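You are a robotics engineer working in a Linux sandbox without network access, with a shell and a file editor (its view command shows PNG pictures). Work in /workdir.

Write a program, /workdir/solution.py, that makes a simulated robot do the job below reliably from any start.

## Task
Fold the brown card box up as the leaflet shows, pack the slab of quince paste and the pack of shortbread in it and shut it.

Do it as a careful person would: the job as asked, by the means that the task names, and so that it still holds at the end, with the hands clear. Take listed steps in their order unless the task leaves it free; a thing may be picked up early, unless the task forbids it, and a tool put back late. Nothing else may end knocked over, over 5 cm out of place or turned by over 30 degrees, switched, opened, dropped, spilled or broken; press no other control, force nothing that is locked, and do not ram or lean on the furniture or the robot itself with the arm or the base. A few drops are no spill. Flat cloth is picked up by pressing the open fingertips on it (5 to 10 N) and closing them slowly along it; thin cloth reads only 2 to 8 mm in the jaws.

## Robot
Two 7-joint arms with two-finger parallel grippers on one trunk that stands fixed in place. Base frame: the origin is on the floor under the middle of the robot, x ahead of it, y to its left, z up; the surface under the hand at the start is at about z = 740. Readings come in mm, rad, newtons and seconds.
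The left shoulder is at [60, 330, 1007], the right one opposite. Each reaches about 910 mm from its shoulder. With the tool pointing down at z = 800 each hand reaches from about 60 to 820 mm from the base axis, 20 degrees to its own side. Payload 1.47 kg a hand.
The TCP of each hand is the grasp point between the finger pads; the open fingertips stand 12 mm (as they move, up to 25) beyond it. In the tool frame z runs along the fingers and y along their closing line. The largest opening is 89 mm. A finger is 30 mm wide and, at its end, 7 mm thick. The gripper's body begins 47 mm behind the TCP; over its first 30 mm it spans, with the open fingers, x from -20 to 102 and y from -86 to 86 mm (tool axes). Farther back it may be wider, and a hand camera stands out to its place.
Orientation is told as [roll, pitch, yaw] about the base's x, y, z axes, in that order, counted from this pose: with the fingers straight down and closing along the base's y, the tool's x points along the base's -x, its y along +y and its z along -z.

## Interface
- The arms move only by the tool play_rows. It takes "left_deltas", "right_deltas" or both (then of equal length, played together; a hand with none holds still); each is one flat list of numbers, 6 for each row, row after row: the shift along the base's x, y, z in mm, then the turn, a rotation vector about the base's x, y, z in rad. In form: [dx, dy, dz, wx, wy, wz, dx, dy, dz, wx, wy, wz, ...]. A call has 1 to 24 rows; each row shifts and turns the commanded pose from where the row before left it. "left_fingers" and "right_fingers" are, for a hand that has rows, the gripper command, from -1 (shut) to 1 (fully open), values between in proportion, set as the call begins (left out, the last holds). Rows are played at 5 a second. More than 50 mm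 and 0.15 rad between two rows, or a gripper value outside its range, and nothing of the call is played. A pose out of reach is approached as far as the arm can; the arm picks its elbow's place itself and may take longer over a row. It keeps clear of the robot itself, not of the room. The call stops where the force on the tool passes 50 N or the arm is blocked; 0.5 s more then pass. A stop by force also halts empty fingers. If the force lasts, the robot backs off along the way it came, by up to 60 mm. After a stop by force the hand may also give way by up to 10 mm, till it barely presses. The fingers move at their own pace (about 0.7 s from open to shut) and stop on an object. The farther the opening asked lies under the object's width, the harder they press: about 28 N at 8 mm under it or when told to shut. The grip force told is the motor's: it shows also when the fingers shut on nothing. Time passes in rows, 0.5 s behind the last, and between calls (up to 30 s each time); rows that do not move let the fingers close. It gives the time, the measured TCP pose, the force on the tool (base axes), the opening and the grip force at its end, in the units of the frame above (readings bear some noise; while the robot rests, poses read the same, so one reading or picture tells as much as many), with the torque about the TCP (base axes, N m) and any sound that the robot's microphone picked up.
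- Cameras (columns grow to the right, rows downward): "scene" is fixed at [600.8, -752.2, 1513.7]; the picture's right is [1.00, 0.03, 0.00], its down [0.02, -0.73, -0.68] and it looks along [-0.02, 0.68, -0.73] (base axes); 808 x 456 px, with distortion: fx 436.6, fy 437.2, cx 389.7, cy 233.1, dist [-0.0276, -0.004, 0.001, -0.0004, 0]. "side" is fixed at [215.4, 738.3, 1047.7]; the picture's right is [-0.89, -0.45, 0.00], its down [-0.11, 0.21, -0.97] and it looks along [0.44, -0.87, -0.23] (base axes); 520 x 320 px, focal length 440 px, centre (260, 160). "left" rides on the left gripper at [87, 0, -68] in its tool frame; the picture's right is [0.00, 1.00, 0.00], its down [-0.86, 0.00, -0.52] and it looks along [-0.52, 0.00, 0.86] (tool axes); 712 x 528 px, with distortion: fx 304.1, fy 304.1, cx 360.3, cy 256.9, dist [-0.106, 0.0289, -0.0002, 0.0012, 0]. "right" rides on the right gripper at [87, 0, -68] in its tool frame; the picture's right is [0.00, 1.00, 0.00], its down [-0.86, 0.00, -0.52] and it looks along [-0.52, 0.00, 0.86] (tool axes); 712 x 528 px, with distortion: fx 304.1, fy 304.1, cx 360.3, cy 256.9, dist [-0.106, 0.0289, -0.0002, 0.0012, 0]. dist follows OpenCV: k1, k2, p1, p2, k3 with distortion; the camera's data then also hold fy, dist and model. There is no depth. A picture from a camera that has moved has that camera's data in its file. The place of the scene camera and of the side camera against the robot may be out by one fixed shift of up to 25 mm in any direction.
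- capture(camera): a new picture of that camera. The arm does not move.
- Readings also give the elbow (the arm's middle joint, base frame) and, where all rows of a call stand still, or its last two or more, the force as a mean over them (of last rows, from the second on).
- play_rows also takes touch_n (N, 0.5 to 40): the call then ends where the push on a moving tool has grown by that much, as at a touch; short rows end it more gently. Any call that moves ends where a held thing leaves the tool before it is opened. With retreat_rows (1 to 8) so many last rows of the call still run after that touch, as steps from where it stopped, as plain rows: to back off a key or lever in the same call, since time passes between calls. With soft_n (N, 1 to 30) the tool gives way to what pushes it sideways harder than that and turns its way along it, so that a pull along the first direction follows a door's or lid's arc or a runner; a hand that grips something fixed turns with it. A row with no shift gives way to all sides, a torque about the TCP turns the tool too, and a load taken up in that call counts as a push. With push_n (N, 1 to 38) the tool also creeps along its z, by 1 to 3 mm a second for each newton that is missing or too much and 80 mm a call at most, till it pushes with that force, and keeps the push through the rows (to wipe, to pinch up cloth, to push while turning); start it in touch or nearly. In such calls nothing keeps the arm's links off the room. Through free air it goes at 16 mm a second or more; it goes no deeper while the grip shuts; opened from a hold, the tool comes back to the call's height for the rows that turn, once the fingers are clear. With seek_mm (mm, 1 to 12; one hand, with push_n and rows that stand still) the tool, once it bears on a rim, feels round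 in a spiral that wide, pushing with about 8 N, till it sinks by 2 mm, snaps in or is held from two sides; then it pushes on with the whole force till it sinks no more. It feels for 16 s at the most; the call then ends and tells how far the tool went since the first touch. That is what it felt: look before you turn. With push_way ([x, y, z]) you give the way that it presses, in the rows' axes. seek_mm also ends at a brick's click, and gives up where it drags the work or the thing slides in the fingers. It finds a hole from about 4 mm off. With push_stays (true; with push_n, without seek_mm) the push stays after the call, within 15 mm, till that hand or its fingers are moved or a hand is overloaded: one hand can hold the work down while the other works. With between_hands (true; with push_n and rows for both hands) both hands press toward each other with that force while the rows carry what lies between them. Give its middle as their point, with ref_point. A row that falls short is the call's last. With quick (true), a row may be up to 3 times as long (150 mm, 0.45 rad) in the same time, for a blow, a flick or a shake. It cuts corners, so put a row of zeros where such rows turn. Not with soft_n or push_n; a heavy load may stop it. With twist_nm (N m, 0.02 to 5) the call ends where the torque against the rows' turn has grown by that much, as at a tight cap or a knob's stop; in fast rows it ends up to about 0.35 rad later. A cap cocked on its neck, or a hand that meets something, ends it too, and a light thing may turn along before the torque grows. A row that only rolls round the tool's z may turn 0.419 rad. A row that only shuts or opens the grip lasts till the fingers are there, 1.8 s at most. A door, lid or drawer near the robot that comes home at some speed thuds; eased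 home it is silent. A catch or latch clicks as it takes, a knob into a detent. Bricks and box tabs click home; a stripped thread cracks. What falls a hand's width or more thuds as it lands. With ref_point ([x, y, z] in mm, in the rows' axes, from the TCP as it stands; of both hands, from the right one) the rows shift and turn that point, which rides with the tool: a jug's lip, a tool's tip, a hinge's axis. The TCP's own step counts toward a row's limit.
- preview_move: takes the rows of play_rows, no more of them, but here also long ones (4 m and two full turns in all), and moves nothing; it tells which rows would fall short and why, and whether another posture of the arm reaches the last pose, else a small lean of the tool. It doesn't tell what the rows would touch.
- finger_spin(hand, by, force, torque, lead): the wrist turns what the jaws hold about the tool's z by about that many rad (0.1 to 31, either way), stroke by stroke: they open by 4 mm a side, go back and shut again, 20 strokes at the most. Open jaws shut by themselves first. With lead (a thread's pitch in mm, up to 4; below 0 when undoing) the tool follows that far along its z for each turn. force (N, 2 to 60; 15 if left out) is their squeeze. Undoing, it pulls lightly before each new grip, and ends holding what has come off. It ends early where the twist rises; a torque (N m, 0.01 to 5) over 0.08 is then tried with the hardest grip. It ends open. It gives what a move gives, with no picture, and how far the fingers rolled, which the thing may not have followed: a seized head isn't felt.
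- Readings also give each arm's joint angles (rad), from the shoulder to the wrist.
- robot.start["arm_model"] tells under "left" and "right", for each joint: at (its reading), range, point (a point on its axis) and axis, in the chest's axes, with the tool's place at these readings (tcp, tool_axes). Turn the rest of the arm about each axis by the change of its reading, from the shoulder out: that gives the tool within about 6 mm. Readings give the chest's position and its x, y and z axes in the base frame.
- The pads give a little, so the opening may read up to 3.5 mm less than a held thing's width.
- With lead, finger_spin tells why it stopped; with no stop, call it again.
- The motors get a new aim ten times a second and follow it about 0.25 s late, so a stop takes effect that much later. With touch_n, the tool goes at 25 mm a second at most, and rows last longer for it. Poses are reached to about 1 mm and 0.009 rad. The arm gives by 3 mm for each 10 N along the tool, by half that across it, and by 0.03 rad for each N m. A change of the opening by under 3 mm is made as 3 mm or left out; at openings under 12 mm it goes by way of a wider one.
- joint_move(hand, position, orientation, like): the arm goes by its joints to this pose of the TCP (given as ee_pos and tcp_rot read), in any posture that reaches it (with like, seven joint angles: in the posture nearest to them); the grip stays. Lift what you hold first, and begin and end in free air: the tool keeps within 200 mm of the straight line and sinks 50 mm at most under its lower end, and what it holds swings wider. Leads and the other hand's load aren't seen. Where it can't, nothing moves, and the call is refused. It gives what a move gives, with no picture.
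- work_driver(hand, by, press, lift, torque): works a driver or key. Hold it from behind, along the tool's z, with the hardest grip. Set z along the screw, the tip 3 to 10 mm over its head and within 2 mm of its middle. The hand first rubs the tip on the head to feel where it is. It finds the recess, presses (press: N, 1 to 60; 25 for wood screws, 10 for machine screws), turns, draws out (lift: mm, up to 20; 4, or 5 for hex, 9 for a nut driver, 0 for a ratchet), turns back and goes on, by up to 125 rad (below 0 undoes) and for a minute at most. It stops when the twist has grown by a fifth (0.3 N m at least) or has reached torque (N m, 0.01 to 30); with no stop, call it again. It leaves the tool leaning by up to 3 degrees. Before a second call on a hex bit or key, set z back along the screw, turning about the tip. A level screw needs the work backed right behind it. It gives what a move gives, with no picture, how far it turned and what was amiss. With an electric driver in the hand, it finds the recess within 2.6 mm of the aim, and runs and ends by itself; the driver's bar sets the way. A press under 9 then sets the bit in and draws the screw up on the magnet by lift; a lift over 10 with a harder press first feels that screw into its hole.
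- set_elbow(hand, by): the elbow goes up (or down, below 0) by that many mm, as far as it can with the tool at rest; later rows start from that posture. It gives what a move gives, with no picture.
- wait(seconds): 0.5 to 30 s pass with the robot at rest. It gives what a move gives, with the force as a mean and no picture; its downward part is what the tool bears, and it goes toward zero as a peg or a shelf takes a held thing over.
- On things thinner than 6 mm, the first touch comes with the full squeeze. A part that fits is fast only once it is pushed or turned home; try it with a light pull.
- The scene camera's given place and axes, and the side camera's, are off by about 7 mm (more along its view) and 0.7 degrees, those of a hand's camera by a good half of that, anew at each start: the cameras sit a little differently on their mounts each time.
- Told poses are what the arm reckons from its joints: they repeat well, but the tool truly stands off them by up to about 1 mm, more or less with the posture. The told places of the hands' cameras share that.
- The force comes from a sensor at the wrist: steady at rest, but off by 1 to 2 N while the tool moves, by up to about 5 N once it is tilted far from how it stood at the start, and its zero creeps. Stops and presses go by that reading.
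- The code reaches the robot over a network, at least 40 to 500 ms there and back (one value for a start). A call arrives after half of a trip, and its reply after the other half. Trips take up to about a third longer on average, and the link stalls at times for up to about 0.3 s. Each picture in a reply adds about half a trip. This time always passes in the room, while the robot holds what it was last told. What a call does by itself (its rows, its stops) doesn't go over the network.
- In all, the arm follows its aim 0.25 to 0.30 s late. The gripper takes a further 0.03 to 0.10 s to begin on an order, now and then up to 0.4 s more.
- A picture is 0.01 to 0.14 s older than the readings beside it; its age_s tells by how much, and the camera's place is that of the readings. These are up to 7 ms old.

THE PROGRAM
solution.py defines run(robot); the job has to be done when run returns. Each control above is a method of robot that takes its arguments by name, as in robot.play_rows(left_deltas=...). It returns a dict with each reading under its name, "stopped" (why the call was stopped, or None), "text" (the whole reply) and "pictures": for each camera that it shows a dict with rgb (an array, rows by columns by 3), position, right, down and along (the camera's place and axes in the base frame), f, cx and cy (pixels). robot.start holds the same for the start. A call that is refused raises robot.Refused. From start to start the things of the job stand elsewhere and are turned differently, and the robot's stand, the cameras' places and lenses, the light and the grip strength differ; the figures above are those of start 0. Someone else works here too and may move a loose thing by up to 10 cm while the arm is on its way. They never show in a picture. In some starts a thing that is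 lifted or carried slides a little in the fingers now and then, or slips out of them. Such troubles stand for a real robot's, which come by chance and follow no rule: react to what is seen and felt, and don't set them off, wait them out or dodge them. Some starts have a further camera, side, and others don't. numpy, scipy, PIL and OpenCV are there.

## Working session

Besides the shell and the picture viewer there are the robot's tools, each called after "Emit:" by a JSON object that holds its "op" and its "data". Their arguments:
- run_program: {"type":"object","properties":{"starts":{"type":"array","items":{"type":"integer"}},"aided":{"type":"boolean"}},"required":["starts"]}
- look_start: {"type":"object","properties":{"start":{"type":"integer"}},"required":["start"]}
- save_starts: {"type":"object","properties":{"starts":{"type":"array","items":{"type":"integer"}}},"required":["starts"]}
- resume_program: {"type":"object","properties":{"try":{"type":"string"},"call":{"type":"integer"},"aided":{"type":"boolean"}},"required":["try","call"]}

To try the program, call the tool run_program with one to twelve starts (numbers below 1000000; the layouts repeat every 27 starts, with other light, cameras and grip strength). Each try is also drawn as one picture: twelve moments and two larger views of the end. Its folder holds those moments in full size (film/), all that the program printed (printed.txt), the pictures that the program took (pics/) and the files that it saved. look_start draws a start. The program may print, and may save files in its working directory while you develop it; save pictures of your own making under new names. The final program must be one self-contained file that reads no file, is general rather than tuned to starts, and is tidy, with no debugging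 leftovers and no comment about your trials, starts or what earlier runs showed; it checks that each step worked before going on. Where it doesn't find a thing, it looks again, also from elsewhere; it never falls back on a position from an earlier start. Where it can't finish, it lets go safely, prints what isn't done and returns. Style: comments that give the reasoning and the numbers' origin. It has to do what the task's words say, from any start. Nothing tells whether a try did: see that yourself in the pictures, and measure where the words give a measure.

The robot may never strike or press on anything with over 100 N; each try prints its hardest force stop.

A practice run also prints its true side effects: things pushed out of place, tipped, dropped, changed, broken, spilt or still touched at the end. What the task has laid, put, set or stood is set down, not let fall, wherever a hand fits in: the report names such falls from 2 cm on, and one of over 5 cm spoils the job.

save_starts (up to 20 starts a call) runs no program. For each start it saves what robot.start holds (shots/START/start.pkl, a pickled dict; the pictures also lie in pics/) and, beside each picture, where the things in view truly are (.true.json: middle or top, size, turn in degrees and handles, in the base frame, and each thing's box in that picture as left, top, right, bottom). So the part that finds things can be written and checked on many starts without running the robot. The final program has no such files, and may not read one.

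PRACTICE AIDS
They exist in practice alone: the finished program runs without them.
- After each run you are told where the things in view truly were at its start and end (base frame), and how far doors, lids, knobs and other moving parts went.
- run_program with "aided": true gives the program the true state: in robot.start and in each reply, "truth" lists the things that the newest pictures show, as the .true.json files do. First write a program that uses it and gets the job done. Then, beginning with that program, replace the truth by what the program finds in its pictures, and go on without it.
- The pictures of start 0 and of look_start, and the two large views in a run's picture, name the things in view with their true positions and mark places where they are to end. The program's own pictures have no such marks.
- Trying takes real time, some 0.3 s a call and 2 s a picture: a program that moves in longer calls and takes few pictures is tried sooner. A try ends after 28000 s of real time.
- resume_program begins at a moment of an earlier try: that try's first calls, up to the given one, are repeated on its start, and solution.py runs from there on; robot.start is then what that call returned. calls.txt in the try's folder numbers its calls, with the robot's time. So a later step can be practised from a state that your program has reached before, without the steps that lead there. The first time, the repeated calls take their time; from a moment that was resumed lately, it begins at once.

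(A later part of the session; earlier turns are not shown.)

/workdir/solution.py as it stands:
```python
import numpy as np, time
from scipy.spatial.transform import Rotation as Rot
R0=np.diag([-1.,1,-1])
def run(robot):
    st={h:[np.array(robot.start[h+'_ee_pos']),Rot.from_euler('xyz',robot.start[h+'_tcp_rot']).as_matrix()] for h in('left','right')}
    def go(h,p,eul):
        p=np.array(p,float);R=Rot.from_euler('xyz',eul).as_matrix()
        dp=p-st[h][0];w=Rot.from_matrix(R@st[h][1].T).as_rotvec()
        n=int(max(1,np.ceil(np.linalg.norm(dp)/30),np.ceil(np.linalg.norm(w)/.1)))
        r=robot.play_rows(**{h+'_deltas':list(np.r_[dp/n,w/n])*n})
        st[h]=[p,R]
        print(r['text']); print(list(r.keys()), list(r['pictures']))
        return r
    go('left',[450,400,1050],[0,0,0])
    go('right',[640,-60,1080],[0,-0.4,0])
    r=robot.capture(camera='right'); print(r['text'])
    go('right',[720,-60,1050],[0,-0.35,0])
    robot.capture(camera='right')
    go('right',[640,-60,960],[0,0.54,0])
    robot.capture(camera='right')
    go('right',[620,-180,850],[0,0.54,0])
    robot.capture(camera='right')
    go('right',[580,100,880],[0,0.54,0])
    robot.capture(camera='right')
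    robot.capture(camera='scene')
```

View /workdir/pics/rect.png

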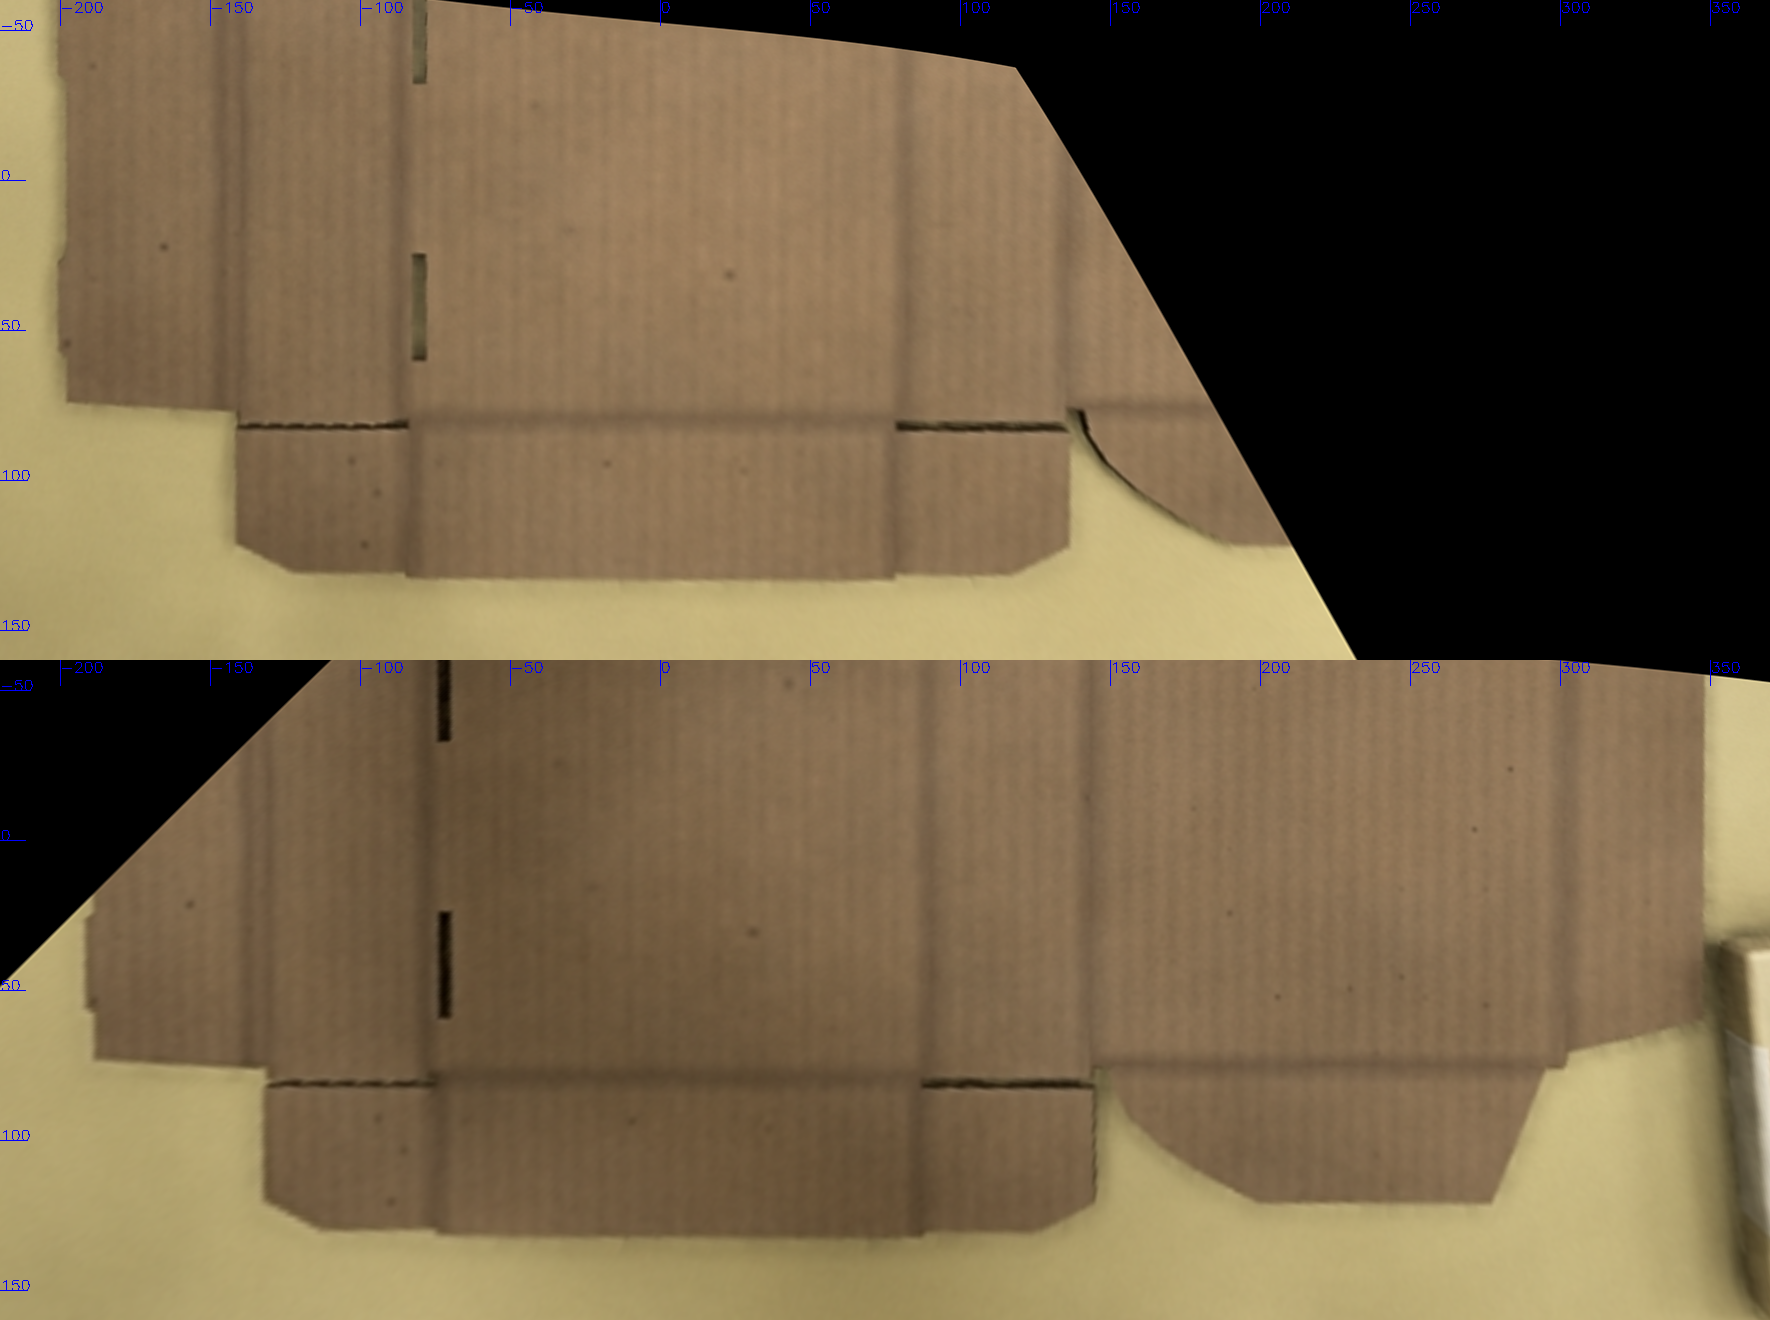

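```bash
cd /workdir; cat > lib.py <<'E'
import numpy as np, time, json, re
from scipy.spatial.transform import Rotation as Rot
R0=np.diag([-1.,1,-1])
TABLE=740.
LOG=open('log.txt','w')
def log(*a):
    print(*a,file=LOG,flush=True)
def rz(d): return Rot.from_euler('z',d,degrees=True).as_matrix()
def rx(d): return Rot.from_euler('x',d,degrees=True).as_matrix()
def ry(d): return Rot.from_euler('y',d,degrees=True).as_matrix()
def A(*a): return np.array(a,float)
np.set_printoptions(precision=1,suppress=True,linewidth=200)
TIP=25.
class Rig:
    def __init__(s,robot):
        s.r=robot; s.last=robot.start; s.cmd={}; s.T={}; s.n=0
        for h in('left','right'): s.sync(h)
        s.note(robot.start)
    def note(s,r):
        t=r.get('truth')
        if t:
            for x in (t['things'] if isinstance(t,dict) else t): s.T[x['name'].replace('brown card box ','')]=x
    def meas(s,h):
        R=Rot.from_euler('xyz',s.last[h+'_tcp_rot']).as_matrix()@R0
        return np.array(s.last[h+'_ee_pos'])+TIP*R[:,2],R
    def sync(s,h): s.cmd[h]=s.meas(h)
    def F(s,h): return np.array(s.last[h+'_ft_force'])
    def play(s,paths,tag='',**kw):
        n=max(len(p) for p in paths.values())
        for i in range(0,n,24):
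            args=dict(kw) if i==0 else {k:v for k,v in kw.items() if not k.endswith('fingers')}
            for h,P in paths.items():
                P=list(P)+[P[-1]]*(n-len(P)); rows=[]; p,R=s.cmd[h]
                for q,Q in P[i:i+24]:
                    rows+=list((q-TIP*Q[:,2])-(p-TIP*R[:,2]))+list(Rot.from_matrix(Q@R.T).as_rotvec()); p,R=q,Q
                args[h+'_deltas']=[float(x) for x in rows]; s.cmd[h]=(p,R)
            r=s.last=s.r.play_rows(**args); s.n+=1
            extra=[l for l in r['text'].split('\n') if not re.match(r'(time|chest|truth|(left|right)(_| joints allow))',l)]
            log(s.n,tag,*[f"{h[0]} tip{s.meas(h)[0]} err{s.meas(h)[0]-s.cmd[h][0]} F{s.F(h)} w{r[h+'_width']}" for h in paths],*extra)
            if r['stopped'] or any('out of reach' in l for l in extra):
                for h in paths: s.sync(h)
                break
        return r
    def line(s,h,pts,v=30,w=.12):
        p,R=s.cmd[h]; out=[]
        for q,Q in pts:
            q=np.array(q,float); Q=R if Q is None else Q
            rv=Rot.from_matrix(Q@R.T).as_rotvec()
            n=int(max(1,np.ceil(np.linalg.norm(q-p)/v),np.ceil(np.linalg.norm(rv)/w)))
            out+=[(p+(q-p)*k/n,Rot.from_rotvec(rv*k/n).as_matrix()@R) for k in range(1,n+1)]
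            p,R=q,Q
        return out
    def go(s,h,*pts,v=30,w=.12,f=None,tag='',**kw):
        if f is not None: kw[h+'_fingers']=f
        return s.play({h:s.line(h,pts,v,w)},tag,**kw)
    def rel(s,h,d,**kw): return s.go(h,(s.cmd[h][0]+d,None),**kw)
    def cap(s,*cams,tag=''):
        for c in cams or ('scene',):
            r=s.r.capture(camera=c); s.n+=1; s.note(r)
        s.angles(tag); return r
    def angles(s,tag=''):
        b=s.T['brown card box']
        log('   ANG',tag,b['centre'],b['yaw'],b['tilt'],{k:v['now'] for k,v in s.T.items() if abs(v.get('now',0))>0.4})
    def frame(s):
        b=s.T['brown card box']; c=np.array(b['centre'],float); c[2]=TABLE
        return c,rz(b['yaw'])
E
cat > exp.py <<'E'
def run(robot):
    g=Rig(robot); c,B=g.frame()
    W=lambda u,v,z: c+B@A(u,v,z)
    RL=B@rx(-25)@R0
    g.go('left',(W(0,120,120),RL),f=-1)
    g.go('left',(W(0,120,12),RL))
    g.go('left',(W(0,120,-5),RL),touch_n=3,v=2,tag='touch')
    g.rel('left',A(0,0,0)); g.rel('left',A(0,0,-3)); g.rel('left',A(0,0,0));g.rel('left',A(0,0,0))
    RR=B@R0
    g.go('right',(W(170,-30,120),RR),f=-1)
    g.go('right',(W(170,-30,8),RR))
    g.go('right',(W(170,-30,-5),RR),touch_n=3,v=1,tag='touch')
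    g.rel('right',A(0,0,0))
    g.rel('right',A(0,0,1)); g.rel('right',A(0,0,0))
    g.rel('right',B@A(-20,0,0),touch_n=4,v=1,tag='edge')
    g.rel('right',A(0,0,0))
    g.rel('right',B@A(-1,0,0))
    p0=g.cmd['right'][0]
    for a in (5,10,20,30,45):
        t=np.radians(a)
        g.go('right',(p0+B@A(-55*(1-np.cos(t)),0,55*np.sin(t)),None),v=2,tag=f'a{a}')
        g.angles(); log(str(g.last.get('truth'))[:200])
        g.cap('scene')
    g.cap('right','side')
    g.rel('right',B@A(40,0,0)); g.cap('scene')
E
cat lib.py exp.py > solution.py
```

```text
(no output)
```

Emit:
{"op": "run_program", "data": {"starts": [9], "aided": true}}

```text
start 9: the program ran to its end; ended at 35 s after 30 calls; force stops 0; side effects: treat box back is still touched; picture: runs/004_start9/film.png
truly, at the start (base frame, mm): brown card box middle [517.0, -196.0, 741.0], turned 12.0 degrees; slab of quince paste middle [549.0, -515.0, 748.0], turned 104.0 degrees; brown card box inside top [516.0, -195.0, 743.0], turned 12.0 degrees; pack of shortbread middle [706.0, 264.0, 748.0], turned -105.0 degrees; brown card box lid middle [469.0, 22.0, 741.0], turned to 0.0 degrees (shut 90.0, open 0.0); brown card box lid flap middle [447.0, 124.0, 741.0], turned to 0.0 degrees (shut 90.0, open 0.0); brown card box left lid wing middle [368.0, 3.0, 741.0], turned to 0.0 degrees (shut 90.0, open 0.0); brown card box right lid wing middle [570.0, 47.0, 741.0], turned to 0.0 degrees (shut 90.0, open 0.0); brown card box back wall middle [492.0, -85.0, 741.0], turned to -0.0 degrees (shut 90.0, open 0.0); brown card box left front ear middle [429.0, -331.0, 741.0], turned to -0.0 degrees (shut 90.0, open 0.0); brown card box inner wall middle [554.0, -368.0, 741.0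], turned to -0.0 degrees (shut 90.0, open 0.0); brown card box wall top middle [547.0, -338.0, 741.0], turned to -0.0 degrees (shut 90.0, open 0.0); brown card box left back ear middle [381.0, -110.0, 741.0], turned to 0.0 degrees (shut 90.0, open 0.0); brown card box right back ear middle [604.0, -62.0, 741.0], turned to 0.0 degrees (shut 90.0, open 0.0); brown card box front wall middle [541.0, -308.0, 741.0], turned to -0.0 degrees (shut 90.0, open 0.0); brown card box left side middle [405.0, -221.0, 741.0], turned to -0.0 degrees (shut 90.0, open 0.0)
truly, at the end (base frame, mm): brown card box middle [510.0, -198.0, 741.0], turned 10.0 degrees; slab of quince paste middle [549.0, -515.0, 748.0], turned 104.0 degrees; brown card box inside top [510.0, -197.0, 743.0], turned 10.0 degrees; pack of shortbread middle [706.0, 264.0, 748.0], turned -105.0 degrees; brown card box back wall middle [490.0, -86.0, 741.0], turned to -0.0 degrees (shut 90.0, open 0.0); brown card box right side middle [623.0, -178.0, 741.0], turned to 0.0 degrees (shut 90.0, open 0.0); brown card box lid middle [470.0, 21.0, 741.0], turned to 0.0 degrees (shut 90.0, open 0.0); brown card box right back ear middle [602.0, -67.0, 742.0], turned to 0.0 degrees (shut 90.0, open 0.0); brown card box left back ear middle [378.0, -108.0, 742.0], turned to 0.0 degrees (shut 90.0, open 0.0); brown card box right front ear middle [642.0, -289.0, 742.0], turned to 0.0 degrees (shut 90.0, open 0.0); leaflet middle [829.0, -196.0, 873.0], turned -99.0 degrees; brown card box right lid wing middle [572.0, 43.0, 742.0], turned to 0.0 degrees (shut 90.0, open 0.0); brown card box left lid wing middle [368.0, 6.0, 742.0], turned to 0.0 degrees (shut 90.0, open 0.0); brown card box left side middle [398.0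, -219.0, 742.0], turned to 0.0 degrees (shut 90.0, open 0.0); brown card box lid flap middle [452.0, 124.0, 741.0], turned to -0.0 degrees (shut 90.0, open 0.0); brown card box front wall middle [531.0, -311.0, 742.0], turned to 0.0 degrees (shut 90.0, open 0.0)
truly, parts that move: brown card box lid turns from 90 (shut) to 0 (open) degrees: 0 at the start, 0 to 0 on the way, 0 at the end; brown card box lid flap turns from 90 (shut) to 0 (open) degrees: 0 at the start, 0 to 0 on the way, -0 at the end; brown card box left lid wing turns from 90 (shut) to 0 (open) degrees: 0 at the start, 0 to 0 on the way, 0 at the end; brown card box right lid wing turns from 90 (shut) to 0 (open) degrees: 0 at the start, 0 to 0 on the way, 0 at the end; brown card box back wall turns from 90 (shut) to 0 (open) degrees: -0 at the start, -0 to -0 on the way, -0 at the end; brown card box left front ear turns from 90 (shut) to 0 (open) degrees: -0 at the start, -0 to -0 on the way, 0 at the end; brown card box inner wall turns from 90 (shut) to 0 (open) degrees: -0 at the start, -0 to -0 on the way, -0 at the end; brown card box wall top turns from 90 (shut) to 0 (open) degrees: -0 at the start, -0 to -0 on the way, -0 at the end
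```

```bash
cd /workdir; d=$(ls -d runs/* | tail -1); ls $d; cat $d/log.txt
```

```text
calls.txt
film
film.png
log.txt
pics
printed.txt
solution.py
1  l tip[491.9 -78.3 859.6] err[-0.1  0.3 -0.4] F[ 0.4  0.  -0.2] w0.0
2  l tip[492.8 -79.1 752.4] err[ 0.7 -0.4  0.4] F[ 0.1 -0.2  0. ] w0.0
3 touch l tip[492.4 -78.8 743.7] err[ 0.3 -0.2  8.7] F[0.2 0.4 1. ] w0.0 stopped in row 7 (left hand): the force on the tool changed by as much as was asked; the commanded pose now lies on the row's line, as far along as the tool got
4  l tip[492.4 -78.9 743.8] err[ 0.  -0.1  0.1] F[0.2 0.2 1. ] w0.0
5  l tip[492.6 -79.2 743.4] err[ 0.2 -0.3  2.6] F[-1.2  1.2  4.8] w0.0
6  l tip[492.6 -79.2 743.4] err[ 0.2 -0.3  2.6] F[-0.9  1.4  4.9] w0.0
7  l tip[492.6 -79.2 743.4] err[ 0.2 -0.3  2.6] F[-1.1  1.2  4.8] w0.0
8  r tip[ 688.7 -189.7  860.1] err[-0.8  0.3  0.1] F[-0.6  0.9 -0.2] w0.0
9  r tip[ 689.3 -190.3  749.2] err[-0.2 -0.3  1.2] F[0.  0.3 0.4] w0.0
10 touch r tip[ 688.7 -190.2  739. ] err[-0.8 -0.2  4. ] F[-0.7  0.4  0.6] w0.0 stopped in row 13 (right hand): the force on the tool changed by as much as was asked; the commanded pose now lies on the row's line, as far along as the tool got
11  r tip[ 688.8 -190.2  739. ] err[0.1 0.  0. ] F[-0.5  0.4  0.3] w0.0
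12  r tip[ 688.5 -189.4  739.8] err[-0.2  0.8 -0.2] F[ 0.6  0.8 -0.2] w0.0
13  r tip[ 688.8 -190.   739.9] err[ 0.1  0.2 -0.1] F[ 0.2  0.4 -0.1] w0.0
14 edge r tip[ 669.5 -194.1  739.8] err[ 0.3  0.3 -0.2] F[0.9 0.6 0.2] w0.0
15  r tip[ 669.4 -194.1  739.8] err[ 0.3  0.3 -0.2] F[0.5 0.6 0.1] w0.0
16  r tip[ 667.8 -194.6  739.8] err[-0.4 -0.  -0.2] F[ 0.6  0.4 -0.3] w0.0
17 a5 r tip[ 667.7 -194.4  744.4] err[-0.3  0.2 -0.4] F[ 0.3  0.3 -0.2] w0.0
   ANG  [517.0, -196.0, 741.0] 12.0 0 {}
[{'name': 'brown card box', 'centre': [510.0, -198.0, 741.0], 'size': [173.0, 173.0, 3.0], 'yaw': 10.0, 'tilt': 0, 'foot_top_z': [740.0, 743.0]}, {'name': 'slab of quince paste', 'centre': [549.0, -51
   ANG  [510.0, -198.0, 741.0] 10.0 0 {}
19 a10 r tip[ 667.9 -194.1  749. ] err[ 0.6  0.6 -0.6] F[ 0.   0.8 -0.3] w0.0
   ANG  [510.0, -198.0, 741.0] 10.0 0 {}
[{'name': 'brown card box', 'centre': [510.0, -198.0, 741.0], 'size': [173.0, 173.0, 3.0], 'yaw': 10.0, 'tilt': 0, 'foot_top_z': [740.0, 743.0]}, {'name': 'slab of quince paste', 'centre': [549.0, -51
   ANG  [510.0, -198.0, 741.0] 10.0 0 {}
21 a20 r tip[ 664.9 -194.8  759.3] err[-0.   0.5  0.5] F[0.3 0.7 0.1] w0.0
   ANG  [510.0, -198.0, 741.0] 10.0 0 {}
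[{'name': 'brown card box', 'centre': [510.0, -198.0, 741.0], 'size': [173.0, 173.0, 3.0], 'yaw': 10.0, 'tilt': 0, 'foot_top_z': [740.0, 743.0]}, {'name': 'slab of quince paste', 'centre': [549.0, -51
   ANG  [510.0, -198.0, 741.0] 10.0 0 {}
23 a30 r tip[ 660.7 -196.   767.4] err[-0.3  0.1 -0.1] F[ 0.1  0.3 -0.3] w0.0
   ANG  [510.0, -198.0, 741.0] 10.0 0 {}
[{'name': 'brown card box', 'centre': [510.0, -198.0, 741.0], 'size': [173.0, 173.0, 3.0], 'yaw': 10.0, 'tilt': 0, 'foot_top_z': [740.0, 743.0]}, {'name': 'slab of quince paste', 'centre': [549.0, -51
   ANG  [510.0, -198.0, 741.0] 10.0 0 {}
25 a45 r tip[ 652.  -198.   778.6] err[-0.4 -0.1 -0.3] F[-0.2  0.4  0. ] w0.0
   ANG  [510.0, -198.0, 741.0] 10.0 0 {}
[{'name': 'brown card box', 'centre': [510.0, -198.0, 741.0], 'size': [173.0, 173.0, 3.0], 'yaw': 10.0, 'tilt': 0, 'foot_top_z': [740.0, 743.0]}, {'name': 'slab of quince paste', 'centre': [549.0, -51
   ANG  [510.0, -198.0, 741.0] 10.0 0 {}
   ANG  [510.0, -198.0, 741.0] 10.0 0 {}
29  r tip[ 690.8 -189.   778.8] err[-0.7  0.6 -0.1] F[-0.2  0.6  0.1] w0.0
   ANG  [510.0, -198.0, 741.0] 10.0 0 {}
```

```bash
cd /workdir; python3 - <<'E'
s=open('lib.py').read()
s=s.replace("""*extra)
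            if r['stopped']""","""*[e[:110] for e in extra if not e.startswith('stopped')],'STOP '+r['stopped'][:60] if r['stopped'] else '',s.short(r))
            if r['stopped']""")
s=s.replace("""    def frame(s):""","""    def short(s,r):
        s.note(r); b=s.T.get('brown card box')
        if not b: return ''
        ab=lambda k:''.join(w[0] for w in k.split()).upper()
        t=f"| {b['centre'][0]:.0f} {b['centre'][1]:.0f} {b['centre'][2]:.0f} y{b['yaw']:.0f} t{b['tilt']} "+' '.join(f"{ab(k)}={v['now']:.0f}" for k,v in sorted(s.T.items()) if abs(v.get('now',0))>0.4)
        if t==getattr(s,'prev',''): return ''
        s.prev=t; return t
    def frame(s):""")
open('lib.py','w').write(s)
E
cat > exp.py <<'E'
def run(robot):
    g=Rig(robot); c,B=g.frame()
    W=lambda u,v,z: c+B@A(u,v,z)
    g.go('right',(A(560,-330,1040),R0))
    g.go('left',(A(500,-60,1040),R0))
    g.cap('right','left')
    RL=B@rx(-25)@rz(90)@R0
    g.go('left',(W(0,40,120),RL),f=1)
    g.go('left',(W(0,40,4),RL))
    g.go('left',(W(0,40,-15),RL),touch_n=3,v=2,tag='touch')
    g.rel('left',A(0,0,-4));g.rel('left',A(0,0,-4));g.rel('left',A(0,0,0))
    RR=B@R0
    g.go('right',(W(165,-10,120),RR),f=-1)
    g.go('right',(W(165,-10,8),RR))
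    g.go('right',(W(165,-10,-5),RR),touch_n=3,v=1,tag='touch')
    g.rel('right',A(0,0,1)); 
    g.rel('right',B@A(-20,0,0),touch_n=3,v=1,tag='edge')
    g.rel('right',A(0,0,0))
    g.rel('right',B@A(-1,0,0))
    p0=g.cmd['right'][0]
    for a in (3,6,10,20,30,45):
        t=np.radians(a)
        g.go('right',(p0+B@A(-55*(1-np.cos(t)),0,55*np.sin(t)),None),v=2,tag=f'a{a}')
    g.cap('scene','side')
    g.rel('right',B@A(40,0,0))
E
cat lib.py exp.py > solution.py
cat > last.sh <<'E'
#!/bin/bash
d=$(ls -d /workdir/runs/* | sort -V | tail -1); echo $d; tail -n ${1:-200} $d/log.txt | cut -c1-${2:-260}; tail -n 8 $d/printed.txt
E
chmod +x last.sh
```

```text
(no output)
```

Emit:
{"op": "run_program", "data": {"starts": [9], "aided": true}}

```text
start 9: the program ran to its end; ended at 38 s after 26 calls; force stops 0; side effects: treat box is still touched; picture: runs/005_start9/film.png
truly, at the start (base frame, mm): brown card box middle [517.0, -196.0, 741.0], turned 12.0 degrees; slab of quince paste middle [549.0, -515.0, 748.0], turned 104.0 degrees; brown card box inside top [516.0, -195.0, 743.0], turned 12.0 degrees; pack of shortbread middle [706.0, 264.0, 748.0], turned -105.0 degrees; brown card box lid middle [469.0, 22.0, 741.0], turned to 0.0 degrees (shut 90.0, open 0.0); brown card box lid flap middle [447.0, 124.0, 741.0], turned to 0.0 degrees (shut 90.0, open 0.0); brown card box left lid wing middle [368.0, 3.0, 741.0], turned to 0.0 degrees (shut 90.0, open 0.0); brown card box right lid wing middle [570.0, 47.0, 741.0], turned to 0.0 degrees (shut 90.0, open 0.0); brown card box back wall middle [492.0, -85.0, 741.0], turned to -0.0 degrees (shut 90.0, open 0.0); brown card box left front ear middle [429.0, -331.0, 741.0], turned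 to -0.0 degrees (shut 90.0, open 0.0); brown card box inner wall middle [554.0, -368.0, 741.0], turned to -0.0 degrees (shut 90.0, open 0.0); brown card box wall top middle [547.0, -338.0, 741.0], turned to -0.0 degrees (shut 90.0, open 0.0); brown card box left back ear middle [381.0, -110.0, 741.0], turned to 0.0 degrees (shut 90.0, open 0.0); brown card box right back ear middle [604.0, -62.0, 741.0], turned to 0.0 degrees (shut 90.0, open 0.0); brown card box front wall middle [541.0, -308.0, 741.0], turned to -0.0 degrees (shut 90.0, open 0.0); brown card box left side middle [405.0, -221.0, 741.0], turned to -0.0 degrees (shut 90.0, open 0.0)
truly, at the end (base frame, mm): brown card box middle [513.0, -198.0, 741.0], turned 12.0 degrees; slab of quince paste middle [549.0, -515.0, 748.0], turned 104.0 degrees; brown card box inside top [513.0, -196.0, 743.0], turned 12.0 degrees; pack of shortbread middle [706.0, 264.0, 748.0], turned -105.0 degrees; brown card box back wall middle [490.0, -86.0, 741.0], turned to 0.0 degrees (shut 90.0, open 0.0); brown card box right side middle [625.0, -175.0, 741.0], turned to -0.0 degrees (shut 90.0, open 0.0); brown card box right back ear middle [602.0, -65.0, 742.0], turned to 0.0 degrees (shut 90.0, open 0.0); brown card box left side middle [401.0, -221.0, 742.0], turned to 0.0 degrees (shut 90.0, open 0.0); leaflet middle [829.0, -196.0, 873.0], turned -99.0 degrees; brown card box left back ear middle [379.0, -110.0, 742.0], turned to 0.0 degrees (shut 90.0, open 0.0); brown card box right front ear middle [647.0, -285.0, 742.0], turned to 0.0 degrees (shut 90.0, open 0.0); brown card box front wall middle [536.0, -310.0, 742.0], turned to 0.0 degrees (shut 90.0, open 0.0); brown card box lid middle [469.0, 21.0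, 741.0], turned to -0.0 degrees (shut 90.0, open 0.0); brown card box wall top middle [542.0, -340.0, 742.0], turned to -0.0 degrees (shut 90.0, open 0.0); brown card box left front ear middle [424.0, -331.0, 742.0], turned to -0.0 degrees (shut 90.0, open 0.0); brown card box right lid wing middle [569.0, 45.0, 742.0], turned to 0.0 degrees (shut 90.0, open 0.0)
truly, parts that move: brown card box lid turns from 90 (shut) to 0 (open) degrees: 0 at the start, 0 to 0 on the way, -0 at the end; brown card box lid flap turns from 90 (shut) to 0 (open) degrees: 0 at the start, 0 to 0 on the way, 0 at the end; brown card box left lid wing turns from 90 (shut) to 0 (open) degrees: 0 at the start, 0 to 0 on the way, 0 at the end; brown card box right lid wing turns from 90 (shut) to 0 (open) degrees: 0 at the start, 0 to 0 on the way, 0 at the end; brown card box back wall turns from 90 (shut) to 0 (open) degrees: -0 at the start, -0 to -0 on the way, 0 at the end; brown card box left front ear turns from 90 (shut) to 0 (open) degrees: -0 at the start, -0 to -0 on the way, -0 at the end; brown card box inner wall turns from 90 (shut) to 0 (open) degrees: -0 at the start, -0 to -0 on the way, -0 at the end; brown card box wall top turns from 90 (shut) to 0 (open) degrees: -0 at the start, -0 to -0 on the way, -0 at the end
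```

```bash
cd /workdir; ./last.sh
```

```text
/workdir/runs/005_start9
1  r tip[ 559.3 -330.9 1039.9] err[-0.7 -0.9 -0.1] F[-0.1  0.7 -0.2] w88.8  | 517 -196 741 y12 t0 
2  l tip[ 499.7  -60.7 1040.4] err[-0.3 -0.7  0.4] F[0.6 0.  0.5] w88.8  
   ANG  [517.0, -196.0, 741.0] 12.0 0 {}
5  l tip[ 509.3 -156.7  859.9] err[ 0.6  0.2 -0.1] F[ 0.1 -0.3  0.1] w88.8  
6  l tip[ 508.5 -157.5  744.1] err[-0.2 -0.6  0.1] F[0.  0.1 0.2] w88.8  
7 touch l tip[ 508.8 -157.4  737.2] err[ 0.1 -0.5 12.2] F[0.6 0.2 1. ] w88.8 STOP stopped in row 6 (left hand): the force on the tool changed  | 517 -197 741 y12 t0 
8  l tip[ 509.  -157.6  737. ] err[ 0.2 -0.2  3.8] F[-1.3  2.1  6.3] w89.2  
9  l tip[ 509.8 -158.1  736.7] err[ 0.9 -0.8  7.5] F[-1.3  2.4 11. ] w89.2  | 518 -198 741 y12 t0 
10  l tip[ 509.7 -158.1  736.7] err[ 0.9 -0.8  7.5] F[-1.3  2.6 11. ] w89.2  
11  r tip[ 680.3 -171.6  860.3] err[-0.1 -0.1  0.3] F[0.1 0.6 0.1] w0.0  
12  r tip[ 680.6 -171.5  747.7] err[ 0.2 -0.  -0.3] F[0.2 0.  0.3] w0.0  
13 touch r tip[ 680.6 -171.5  738.9] err[ 0.1 -0.   3.9] F[0.  0.2 0.6] w0.0 STOP stopped in row 13 (right hand): the force on the tool change 
14  r tip[ 680.4 -171.2  740. ] err[-0.2  0.3  0.1] F[0.  0.7 0.1] w0.0  
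15 edge r tip[ 668.5 -173.6  739.6] err[ 7.5  2.1 -0.3] F[ 0.   0.6 -0.2] w0.0 STOP stopped in row 14 (right hand): the force on the tool change | 514 -198 741 y12 t0 
16  r tip[ 668.7 -173.5  739.7] err[0.2 0.1 0.1] F[ 0.1  0.5 -0.2] w0.0  
17  r tip[ 667.4 -174.2  739.9] err[-0.1 -0.4  0.3] F[ 0.1  0.4 -0.2] w0.0  | 513 -198 742 y12 t0 
18 a3 r tip[ 667.3 -174.6  742.2] err[-0.1 -0.8 -0.3] F[-0.1  1.1  0.5] w0.0  | 513 -198 741 y12 t0 
19 a6 r tip[ 667.6 -174.6  745.5] err[ 0.4 -0.7  0.2] F[-0.2  0.4 -0.1] w0.0  
20 a10 r tip[ 666.7 -174.2  749.2] err[-0.  -0.2  0. ] F[0.1 0.3 0. ] w0.0  
21 a20 r tip[ 664.5 -174.3  758.2] err[ 0.2  0.2 -0.2] F[ 0.   0.8 -0.1] w0.0  
22 a30 r tip[ 661.  -175.9  767. ] err[ 0.7 -0.6 -0.1] F[ 0.   0.4 -0.2] w0.0  
23 a45 r tip[ 652.2 -177.7  778.1] err[ 0.4 -0.5 -0.4] F[ 0.2  0.4 -0.1] w0.0  
   ANG  [513.0, -198.0, 741.0] 12.0 0 {}
26  r tip[ 691.1 -169.   778.1] err[ 0.2 -0.2 -0.4] F[-0.1  0.8  0.1] w0.0  
```

```bash
cd /workdir; cat > exp.py <<'E'
def run(robot):
    g=Rig(robot); c,B=g.frame()
    W=lambda u,v,z: c+B@A(u,v,z)
    g.rel('left',A(0,0,-8));g.rel('left',A(0,0,0))
    p=W(157.5,-10,0); g.go('right',(p,None))
    p0=p+B@A(-4,0,0)
    g.go('right',(p0,None),(p0+B@A(-3,0,4),None),(p0+B@A(-6,0,12),None),v=2,tag='lift')
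    for a in (20,30,45):
        t=np.radians(a)
        g.go('right',(p0+B@A(-6-55*(1-np.cos(t)),0,55*np.sin(t)),None),v=2,tag=f'a{a}')
    g.cap('scene','side')
    g.rel('right',B@A(40,0,0))
    g.rel('right',B@A(0,0,0))
E
cat lib.py exp.py > solution.py
```

```text
(no output)
```

Emit:
{"op": "resume_program", "data": {"try": "005_start9", "call": 14, "aided": true}}

```text
start 9: the program ran to its end; ended at 36 s after 11 calls; force stops 0; side effects: treat box is still touched; picture: runs/006_start9/film.png
truly, at the start (base frame, mm): brown card box middle [517.0, -196.0, 741.0], turned 12.0 degrees; slab of quince paste middle [549.0, -515.0, 748.0], turned 104.0 degrees; brown card box inside top [516.0, -195.0, 743.0], turned 12.0 degrees; pack of shortbread middle [706.0, 264.0, 748.0], turned -105.0 degrees; brown card box lid middle [469.0, 22.0, 741.0], turned to 0.0 degrees (shut 90.0, open 0.0); brown card box lid flap middle [447.0, 124.0, 741.0], turned to 0.0 degrees (shut 90.0, open 0.0); brown card box left lid wing middle [368.0, 3.0, 741.0], turned to 0.0 degrees (shut 90.0, open 0.0); brown card box right lid wing middle [570.0, 47.0, 741.0], turned to 0.0 degrees (shut 90.0, open 0.0); brown card box back wall middle [492.0, -85.0, 741.0], turned to -0.0 degrees (shut 90.0, open 0.0); brown card box left front ear middle [429.0, -331.0, 741.0], turned to -0.0 degrees (shut 90.0, open 0.0); brown card box inner wall middle [554.0, -368.0, 741.0], turned to -0.0 degrees (shut 90.0, open 0.0); brown card box wall top middle [547.0, -338.0, 741.0], turned to -0.0 degrees (shut 90.0, open 0.0); brown card box left back ear middle [381.0, -110.0, 741.0], turned to 0.0 degrees (shut 90.0, open 0.0); brown card box right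 back ear middle [604.0, -62.0, 741.0], turned to 0.0 degrees (shut 90.0, open 0.0); brown card box front wall middle [541.0, -308.0, 741.0], turned to -0.0 degrees (shut 90.0, open 0.0); brown card box left side middle [405.0, -221.0, 741.0], turned to -0.0 degrees (shut 90.0, open 0.0)
truly, at the end (base frame, mm): brown card box middle [517.0, -200.0, 741.0], turned 12.0 degrees; slab of quince paste middle [549.0, -515.0, 748.0], turned 104.0 degrees; brown card box inside top [517.0, -198.0, 743.0], turned 12.0 degrees; pack of shortbread middle [706.0, 264.0, 748.0], turned -105.0 degrees; brown card box back wall middle [494.0, -88.0, 741.0], turned to 0.0 degrees (shut 90.0, open 0.0); brown card box right side middle [629.0, -177.0, 742.0], turned to 0.8 degrees (shut 90.0, open 0.0); brown card box left side middle [405.0, -223.0, 742.0], turned to 0.0 degrees (shut 90.0, open 0.0); brown card box right back ear middle [606.0, -67.0, 742.0], turned to 0.0 degrees (shut 90.0, open 0.0); brown card box left back ear middle [382.0, -113.0, 742.0], turned to 0.1 degrees (shut 90.0, open 0.0); brown card box right front ear middle [652.0, -287.0, 742.0], turned to -0.0 degrees (shut 90.0, open 0.0); leaflet middle [829.0, -196.0, 873.0], turned -99.0 degrees; brown card box front wall middle [540.0, -312.0, 742.0], turned to 0.0 degrees (shut 90.0, open 0.0); brown card box lid middle [472.0, 19.0, 742.0], turned to -0.0 degrees (shut 90.0, open 0.0); brown card box wall top middle [547.0, -342.0, 742.0], turned to -0.0 degrees (shut 90.0, open 0.0); brown card box left front ear middle [428.0, -334.0, 742.0], turned to -0.0 degrees (shut 90.0, open 0.0); brown card box right lid wing middle [572.0, 43.0, 742.0], turned to -0.0 degrees (shut 90.0, open 0.0)
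truly, parts that move: brown card box lid turns from 90 (shut) to 0 (open) degrees: 0 at the start, 0 to 0 on the way, -0 at the end; brown card box lid flap turns from 90 (shut) to 0 (open) degrees: 0 at the start, 0 to 0 on the way, 0 at the end; brown card box left lid wing turns from 90 (shut) to 0 (open) degrees: 0 at the start, 0 to 0 on the way, 0 at the end; brown card box right lid wing turns from 90 (shut) to 0 (open) degrees: 0 at the start, 0 to 0 on the way, -0 at the end; brown card box back wall turns from 90 (shut) to 0 (open) degrees: -0 at the start, -0 to -0 on the way, 0 at the end; brown card box left front ear turns from 90 (shut) to 0 (open) degrees: -0 at the start, -0 to -0 on the way, -0 at the end; brown card box inner wall turns from 90 (shut) to 0 (open) degrees: -0 at the start, -0 to -0 on the way, -0 at the end; brown card box wall top turns from 90 (shut) to 0 (open) degrees: -0 at the start, -0 to -0 on the way, -0 at the end
```

```bash
cd /workdir; ./last.sh
```

```text
/workdir/runs/006_start9
1  l tip[ 510.4 -159.1  737.1] err[ 0.8 -1.1  7.7] F[-2.7  3.6 10.7] w89.2  | 518 -198 741 y12 t0 
2  l tip[ 510.4 -159.2  737.1] err[ 0.8 -1.2  7.7] F[-2.9  3.4 10.8] w89.2  
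3  r tip[ 673.7 -175.2  739.7] err[-0.4 -0.2 -0.3] F[0.3 0.5 0.3] w0.0  
4 lift r tip[ 663.4 -177.3  751.1] err[-0.9 -0.2 -0.9] F[ 0.   0.5 -0.1] w0.0  | 517 -200 741 y12 t0 RS=1
5 a20 r tip[ 660.8 -178.   757.2] err[-0.3 -0.2 -1.6] F[ 0.1  0.4 -0.2] w0.0  
6 a30 r tip[ 656.6 -178.9  766.2] err[-0.5 -0.2 -1.3] F[ 0.3  0.6 -0.1] w0.0  
7 a45 r tip[ 647.4 -180.5  777.2] err[-1.1 -0.  -1.7] F[ 0.1  0.3 -0.1] w0.0  
   ANG  [517.0, -200.0, 741.0] 12.0 0 {'right side': 0.8}
10  r tip[ 686.8 -172.3  776.5] err[-0.9 -0.2 -2.4] F[-0.2  0.2 -0.1] w0.0  
11  r tip[ 686.5 -172.2  776.6] err[-1.2 -0.  -2.3] F[-0.1  0.1 -0.2] w0.0  
```

```bash
cd /workdir; sed -i 's/w{r\[h+.\x27_width.\x27\]}" for h in paths\]/XX/' lib.py; python3 - <<'E'
s=open('lib.py').read()
old=s[s.index("            log(s.n,tag"):s.index("            if r['stopped'] or any")]
new='''            log(s.n,tag,*[f"{h[0]} tip{s.meas(h)[0]} e{s.meas(h)[0]-s.cmd[h][0]} F{s.F(h)} w{r[h+'_width']}" if h in paths else f"({h[0]}F{s.F(h)})" for h in ('left','right') if h in paths or np.linalg.norm(s.F(h))>1.5],*[e[:110] for e in extra if not e.startswith('stopped')],'STOP '+r['stopped'][11:80] if r['stopped'] else '',s.short(r))
'''
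open('lib.py','w').write(s.replace(old,new))
E
cat > exp.py <<'E'
def run(robot):
    g=Rig(robot)
    # left camera looks horizontally toward -y
    RL=rx(-59)@rz(-90+360)@R0
    g.go('right',(A(520,-260,900),R0),f=-1)
    g.go('left',(A(500,100,1000),rz(90)@R0),f=1)
    g.go('left',(A(500,100,1000),rz(180)@R0))
    g.go('left',(A(500,100,1000),rz(270)@R0))
    g.go('left',(A(520,-80,950),RL))
    g.cap('left')
    g.go('right',(A(520,-260,900),rz(-90)@R0))
    g.go('right',(A(520,-180,900),rz(-90)@R0))
    g.cap('left')
    g.go('right',(A(520,-260,900),rz(-90)@R0),f=1)
    g.go('right',(A(520,-180,900),rz(-90)@R0),f=1)
    g.cap('left','scene')
E
cat lib.py exp.py > solution.py
```

```text
(no output)
```

Emit:
{"op": "run_program", "data": {"starts": [9], "aided": true}}

```text
start 9: the program ran to its end; ended at 20 s after 13 calls; force stops 0; side effects: none; picture: runs/007_start9/film.png
truly, at the start (base frame, mm): brown card box middle [517.0, -196.0, 741.0], turned 12.0 degrees; slab of quince paste middle [549.0, -515.0, 748.0], turned 104.0 degrees; brown card box inside top [516.0, -195.0, 743.0], turned 12.0 degrees; pack of shortbread middle [706.0, 264.0, 748.0], turned -105.0 degrees; brown card box lid middle [469.0, 22.0, 741.0], turned to 0.0 degrees (shut 90.0, open 0.0); brown card box lid flap middle [447.0, 124.0, 741.0], turned to 0.0 degrees (shut 90.0, open 0.0); brown card box left lid wing middle [368.0, 3.0, 741.0], turned to 0.0 degrees (shut 90.0, open 0.0); brown card box right lid wing middle [570.0, 47.0, 741.0], turned to 0.0 degrees (shut 90.0, open 0.0); brown card box back wall middle [492.0, -85.0, 741.0], turned to -0.0 degrees (shut 90.0, open 0.0); brown card box left front ear middle [429.0, -331.0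, 741.0], turned to -0.0 degrees (shut 90.0, open 0.0); brown card box inner wall middle [554.0, -368.0, 741.0], turned to -0.0 degrees (shut 90.0, open 0.0); brown card box wall top middle [547.0, -338.0, 741.0], turned to -0.0 degrees (shut 90.0, open 0.0); brown card box left back ear middle [381.0, -110.0, 741.0], turned to 0.0 degrees (shut 90.0, open 0.0); brown card box right back ear middle [604.0, -62.0, 741.0], turned to 0.0 degrees (shut 90.0, open 0.0); brown card box front wall middle [541.0, -308.0, 741.0], turned to -0.0 degrees (shut 90.0, open 0.0); brown card box left side middle [405.0, -221.0, 741.0], turned to -0.0 degrees (shut 90.0, open 0.0)
truly, at the end (base frame, mm): brown card box middle [517.0, -196.0, 741.0], turned 12.0 degrees; slab of quince paste middle [549.0, -515.0, 748.0], turned 104.0 degrees; brown card box inside top [516.0, -195.0, 743.0], turned 12.0 degrees; pack of shortbread middle [706.0, 264.0, 748.0], turned -105.0 degrees; brown card box front wall middle [541.0, -308.0, 741.0], turned to -0.0 degrees (shut 90.0, open 0.0); brown card box wall top middle [547.0, -338.0, 741.0], turned to -0.0 degrees (shut 90.0, open 0.0); brown card box inner wall middle [554.0, -368.0, 741.0], turned to -0.0 degrees (shut 90.0, open 0.0); brown card box left front ear middle [429.0, -331.0, 741.0], turned to -0.0 degrees (shut 90.0, open 0.0); brown card box left side middle [405.0, -221.0, 741.0], turned to -0.0 degrees (shut 90.0, open 0.0); brown card box back wall middle [492.0, -85.0, 741.0], turned to -0.0 degrees (shut 90.0, open 0.0); brown card box right front ear middle [652.0, -282.0, 741.0], turned to -0.0 degrees (shut 90.0, open 0.0); brown card box right side middle [628.0, -172.0, 741.0], turned to -0.0 degrees (shut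 90.0, open 0.0); brown card box right back ear middle [604.0, -62.0, 741.0], turned to 0.0 degrees (shut 90.0, open 0.0); brown card box lid middle [469.0, 22.0, 741.0], turned to 0.0 degrees (shut 90.0, open 0.0); brown card box right lid wing middle [570.0, 47.0, 741.0], turned to 0.0 degrees (shut 90.0, open 0.0); brown card box left back ear middle [381.0, -110.0, 741.0], turned to 0.0 degrees (shut 90.0, open 0.0)
truly, parts that move: brown card box lid turns from 90 (shut) to 0 (open) degrees: 0 at the start, 0 to 0 on the way, 0 at the end; brown card box lid flap turns from 90 (shut) to 0 (open) degrees: 0 at the start, 0 to 0 on the way, 0 at the end; brown card box left lid wing turns from 90 (shut) to 0 (open) degrees: 0 at the start, 0 to 0 on the way, 0 at the end; brown card box right lid wing turns from 90 (shut) to 0 (open) degrees: 0 at the start, 0 to 0 on the way, 0 at the end; brown card box back wall turns from 90 (shut) to 0 (open) degrees: -0 at the start, -0 to -0 on the way, -0 at the end; brown card box left front ear turns from 90 (shut) to 0 (open) degrees: -0 at the start, -0 to -0 on the way, -0 at the end; brown card box inner wall turns from 90 (shut) to 0 (open) degrees: -0 at the start, -0 to -0 on the way, -0 at the end; brown card box wall top turns from 90 (shut) to 0 (open) degrees: -0 at the start, -0 to -0 on the way, -0 at the end
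```

```bash
cd /workdir; ./last.sh; cat > mont.py <<'E'
import sys,glob
from PIL import Image,ImageDraw
# mont.py out ncols width files...
out,nc,w=sys.argv[1],int(sys.argv[2]),int(sys.argv[3]); fs=sys.argv[4:]
ims=[Image.open(f).convert('RGB') for f in fs]
ims=[i.resize((w,round(w*i.height/i.width)),Image.LANCZOS) for i in ims]
h=max(i.height for i in ims); nr=-(-len(ims)//nc)
W=Image.new('RGB',(w*nc,h*nr))
for k,(i,f) in enumerate(zip(ims,fs)):
    ImageDraw.Draw(i).text((3,3),f.split('/')[1][:18]+' '+f.split('/')[-1],fill=(255,255,0)); W.paste(i,(w*(k%nc),h*(k//nc)))
W.save(out)
E
d=$(ls -d runs/* | tail -1); python3 mont.py pics/m.png 2 712 $(ls $d/pics/*.png | grep -v 000_)
```

```text
/workdir/runs/007_start9
1  r tip[ 520.4 -260.2  900. ] e[ 0.4 -0.2  0. ] F[0.4 0.4 0.1] w0.0  | 517 -196 741 y12 t0 
2  l tip[ 499.8  100.4 1000.1] e[-0.2  0.4  0.1] F[ 0.4 -0.4  0.3] w88.8  
3  l tip[499.8 100.1 999.9] e[-0.2  0.1 -0.1] F[ 0.5 -0.2  0.4] w88.8  
4  l tip[ 499.7   99.8 1000.1] e[-0.3 -0.2  0.1] F[0.  0.2 0.2] w88.8  
5  l tip[519.5 -80.3 949.6] e[-0.5 -0.3 -0.4] F[-0.1 -0.5  0.1] w88.8  
   ANG  [517.0, -196.0, 741.0] 12.0 0 {}
7  r tip[ 519.6 -260.3  899.3] e[-0.4 -0.3 -0.7] F[-0.3  0.8  0.3] w0.0 right hand out of reach, approached as far as the arm can: row 7 (row 7: joint 7 at its end (1 is at the shoul  
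8  r tip[ 519.4 -260.3  899.4] e[ -0.6 -80.3  -0.6] F[-0.2  0.7  0.2] w0.0 right hand out of reach, approached as far as the arm can: row 1 (row 1: joint 7 at its end (1 is at the shoul  
   ANG  [517.0, -196.0, 741.0] 12.0 0 {}
10  r tip[ 519.4 -260.3  899.5] e[-0.6 -0.3 -0.5] F[-0.3  0.7  0.4] w88.1 right hand out of reach, approached as far as the arm can: row 1 (row 1: joint 7 at its end (1 is at the shoul  
11  r tip[ 519.4 -260.3  899.5] e[ -0.6 -80.3  -0.5] F[-0.3  0.6  0.2] w88.8 right hand out of reach, approached as far as the arm can: row 1 (row 1: joint 7 at its end (1 is at the shoul  
   ANG  [517.0, -196.0, 741.0] 12.0 0 {}
```

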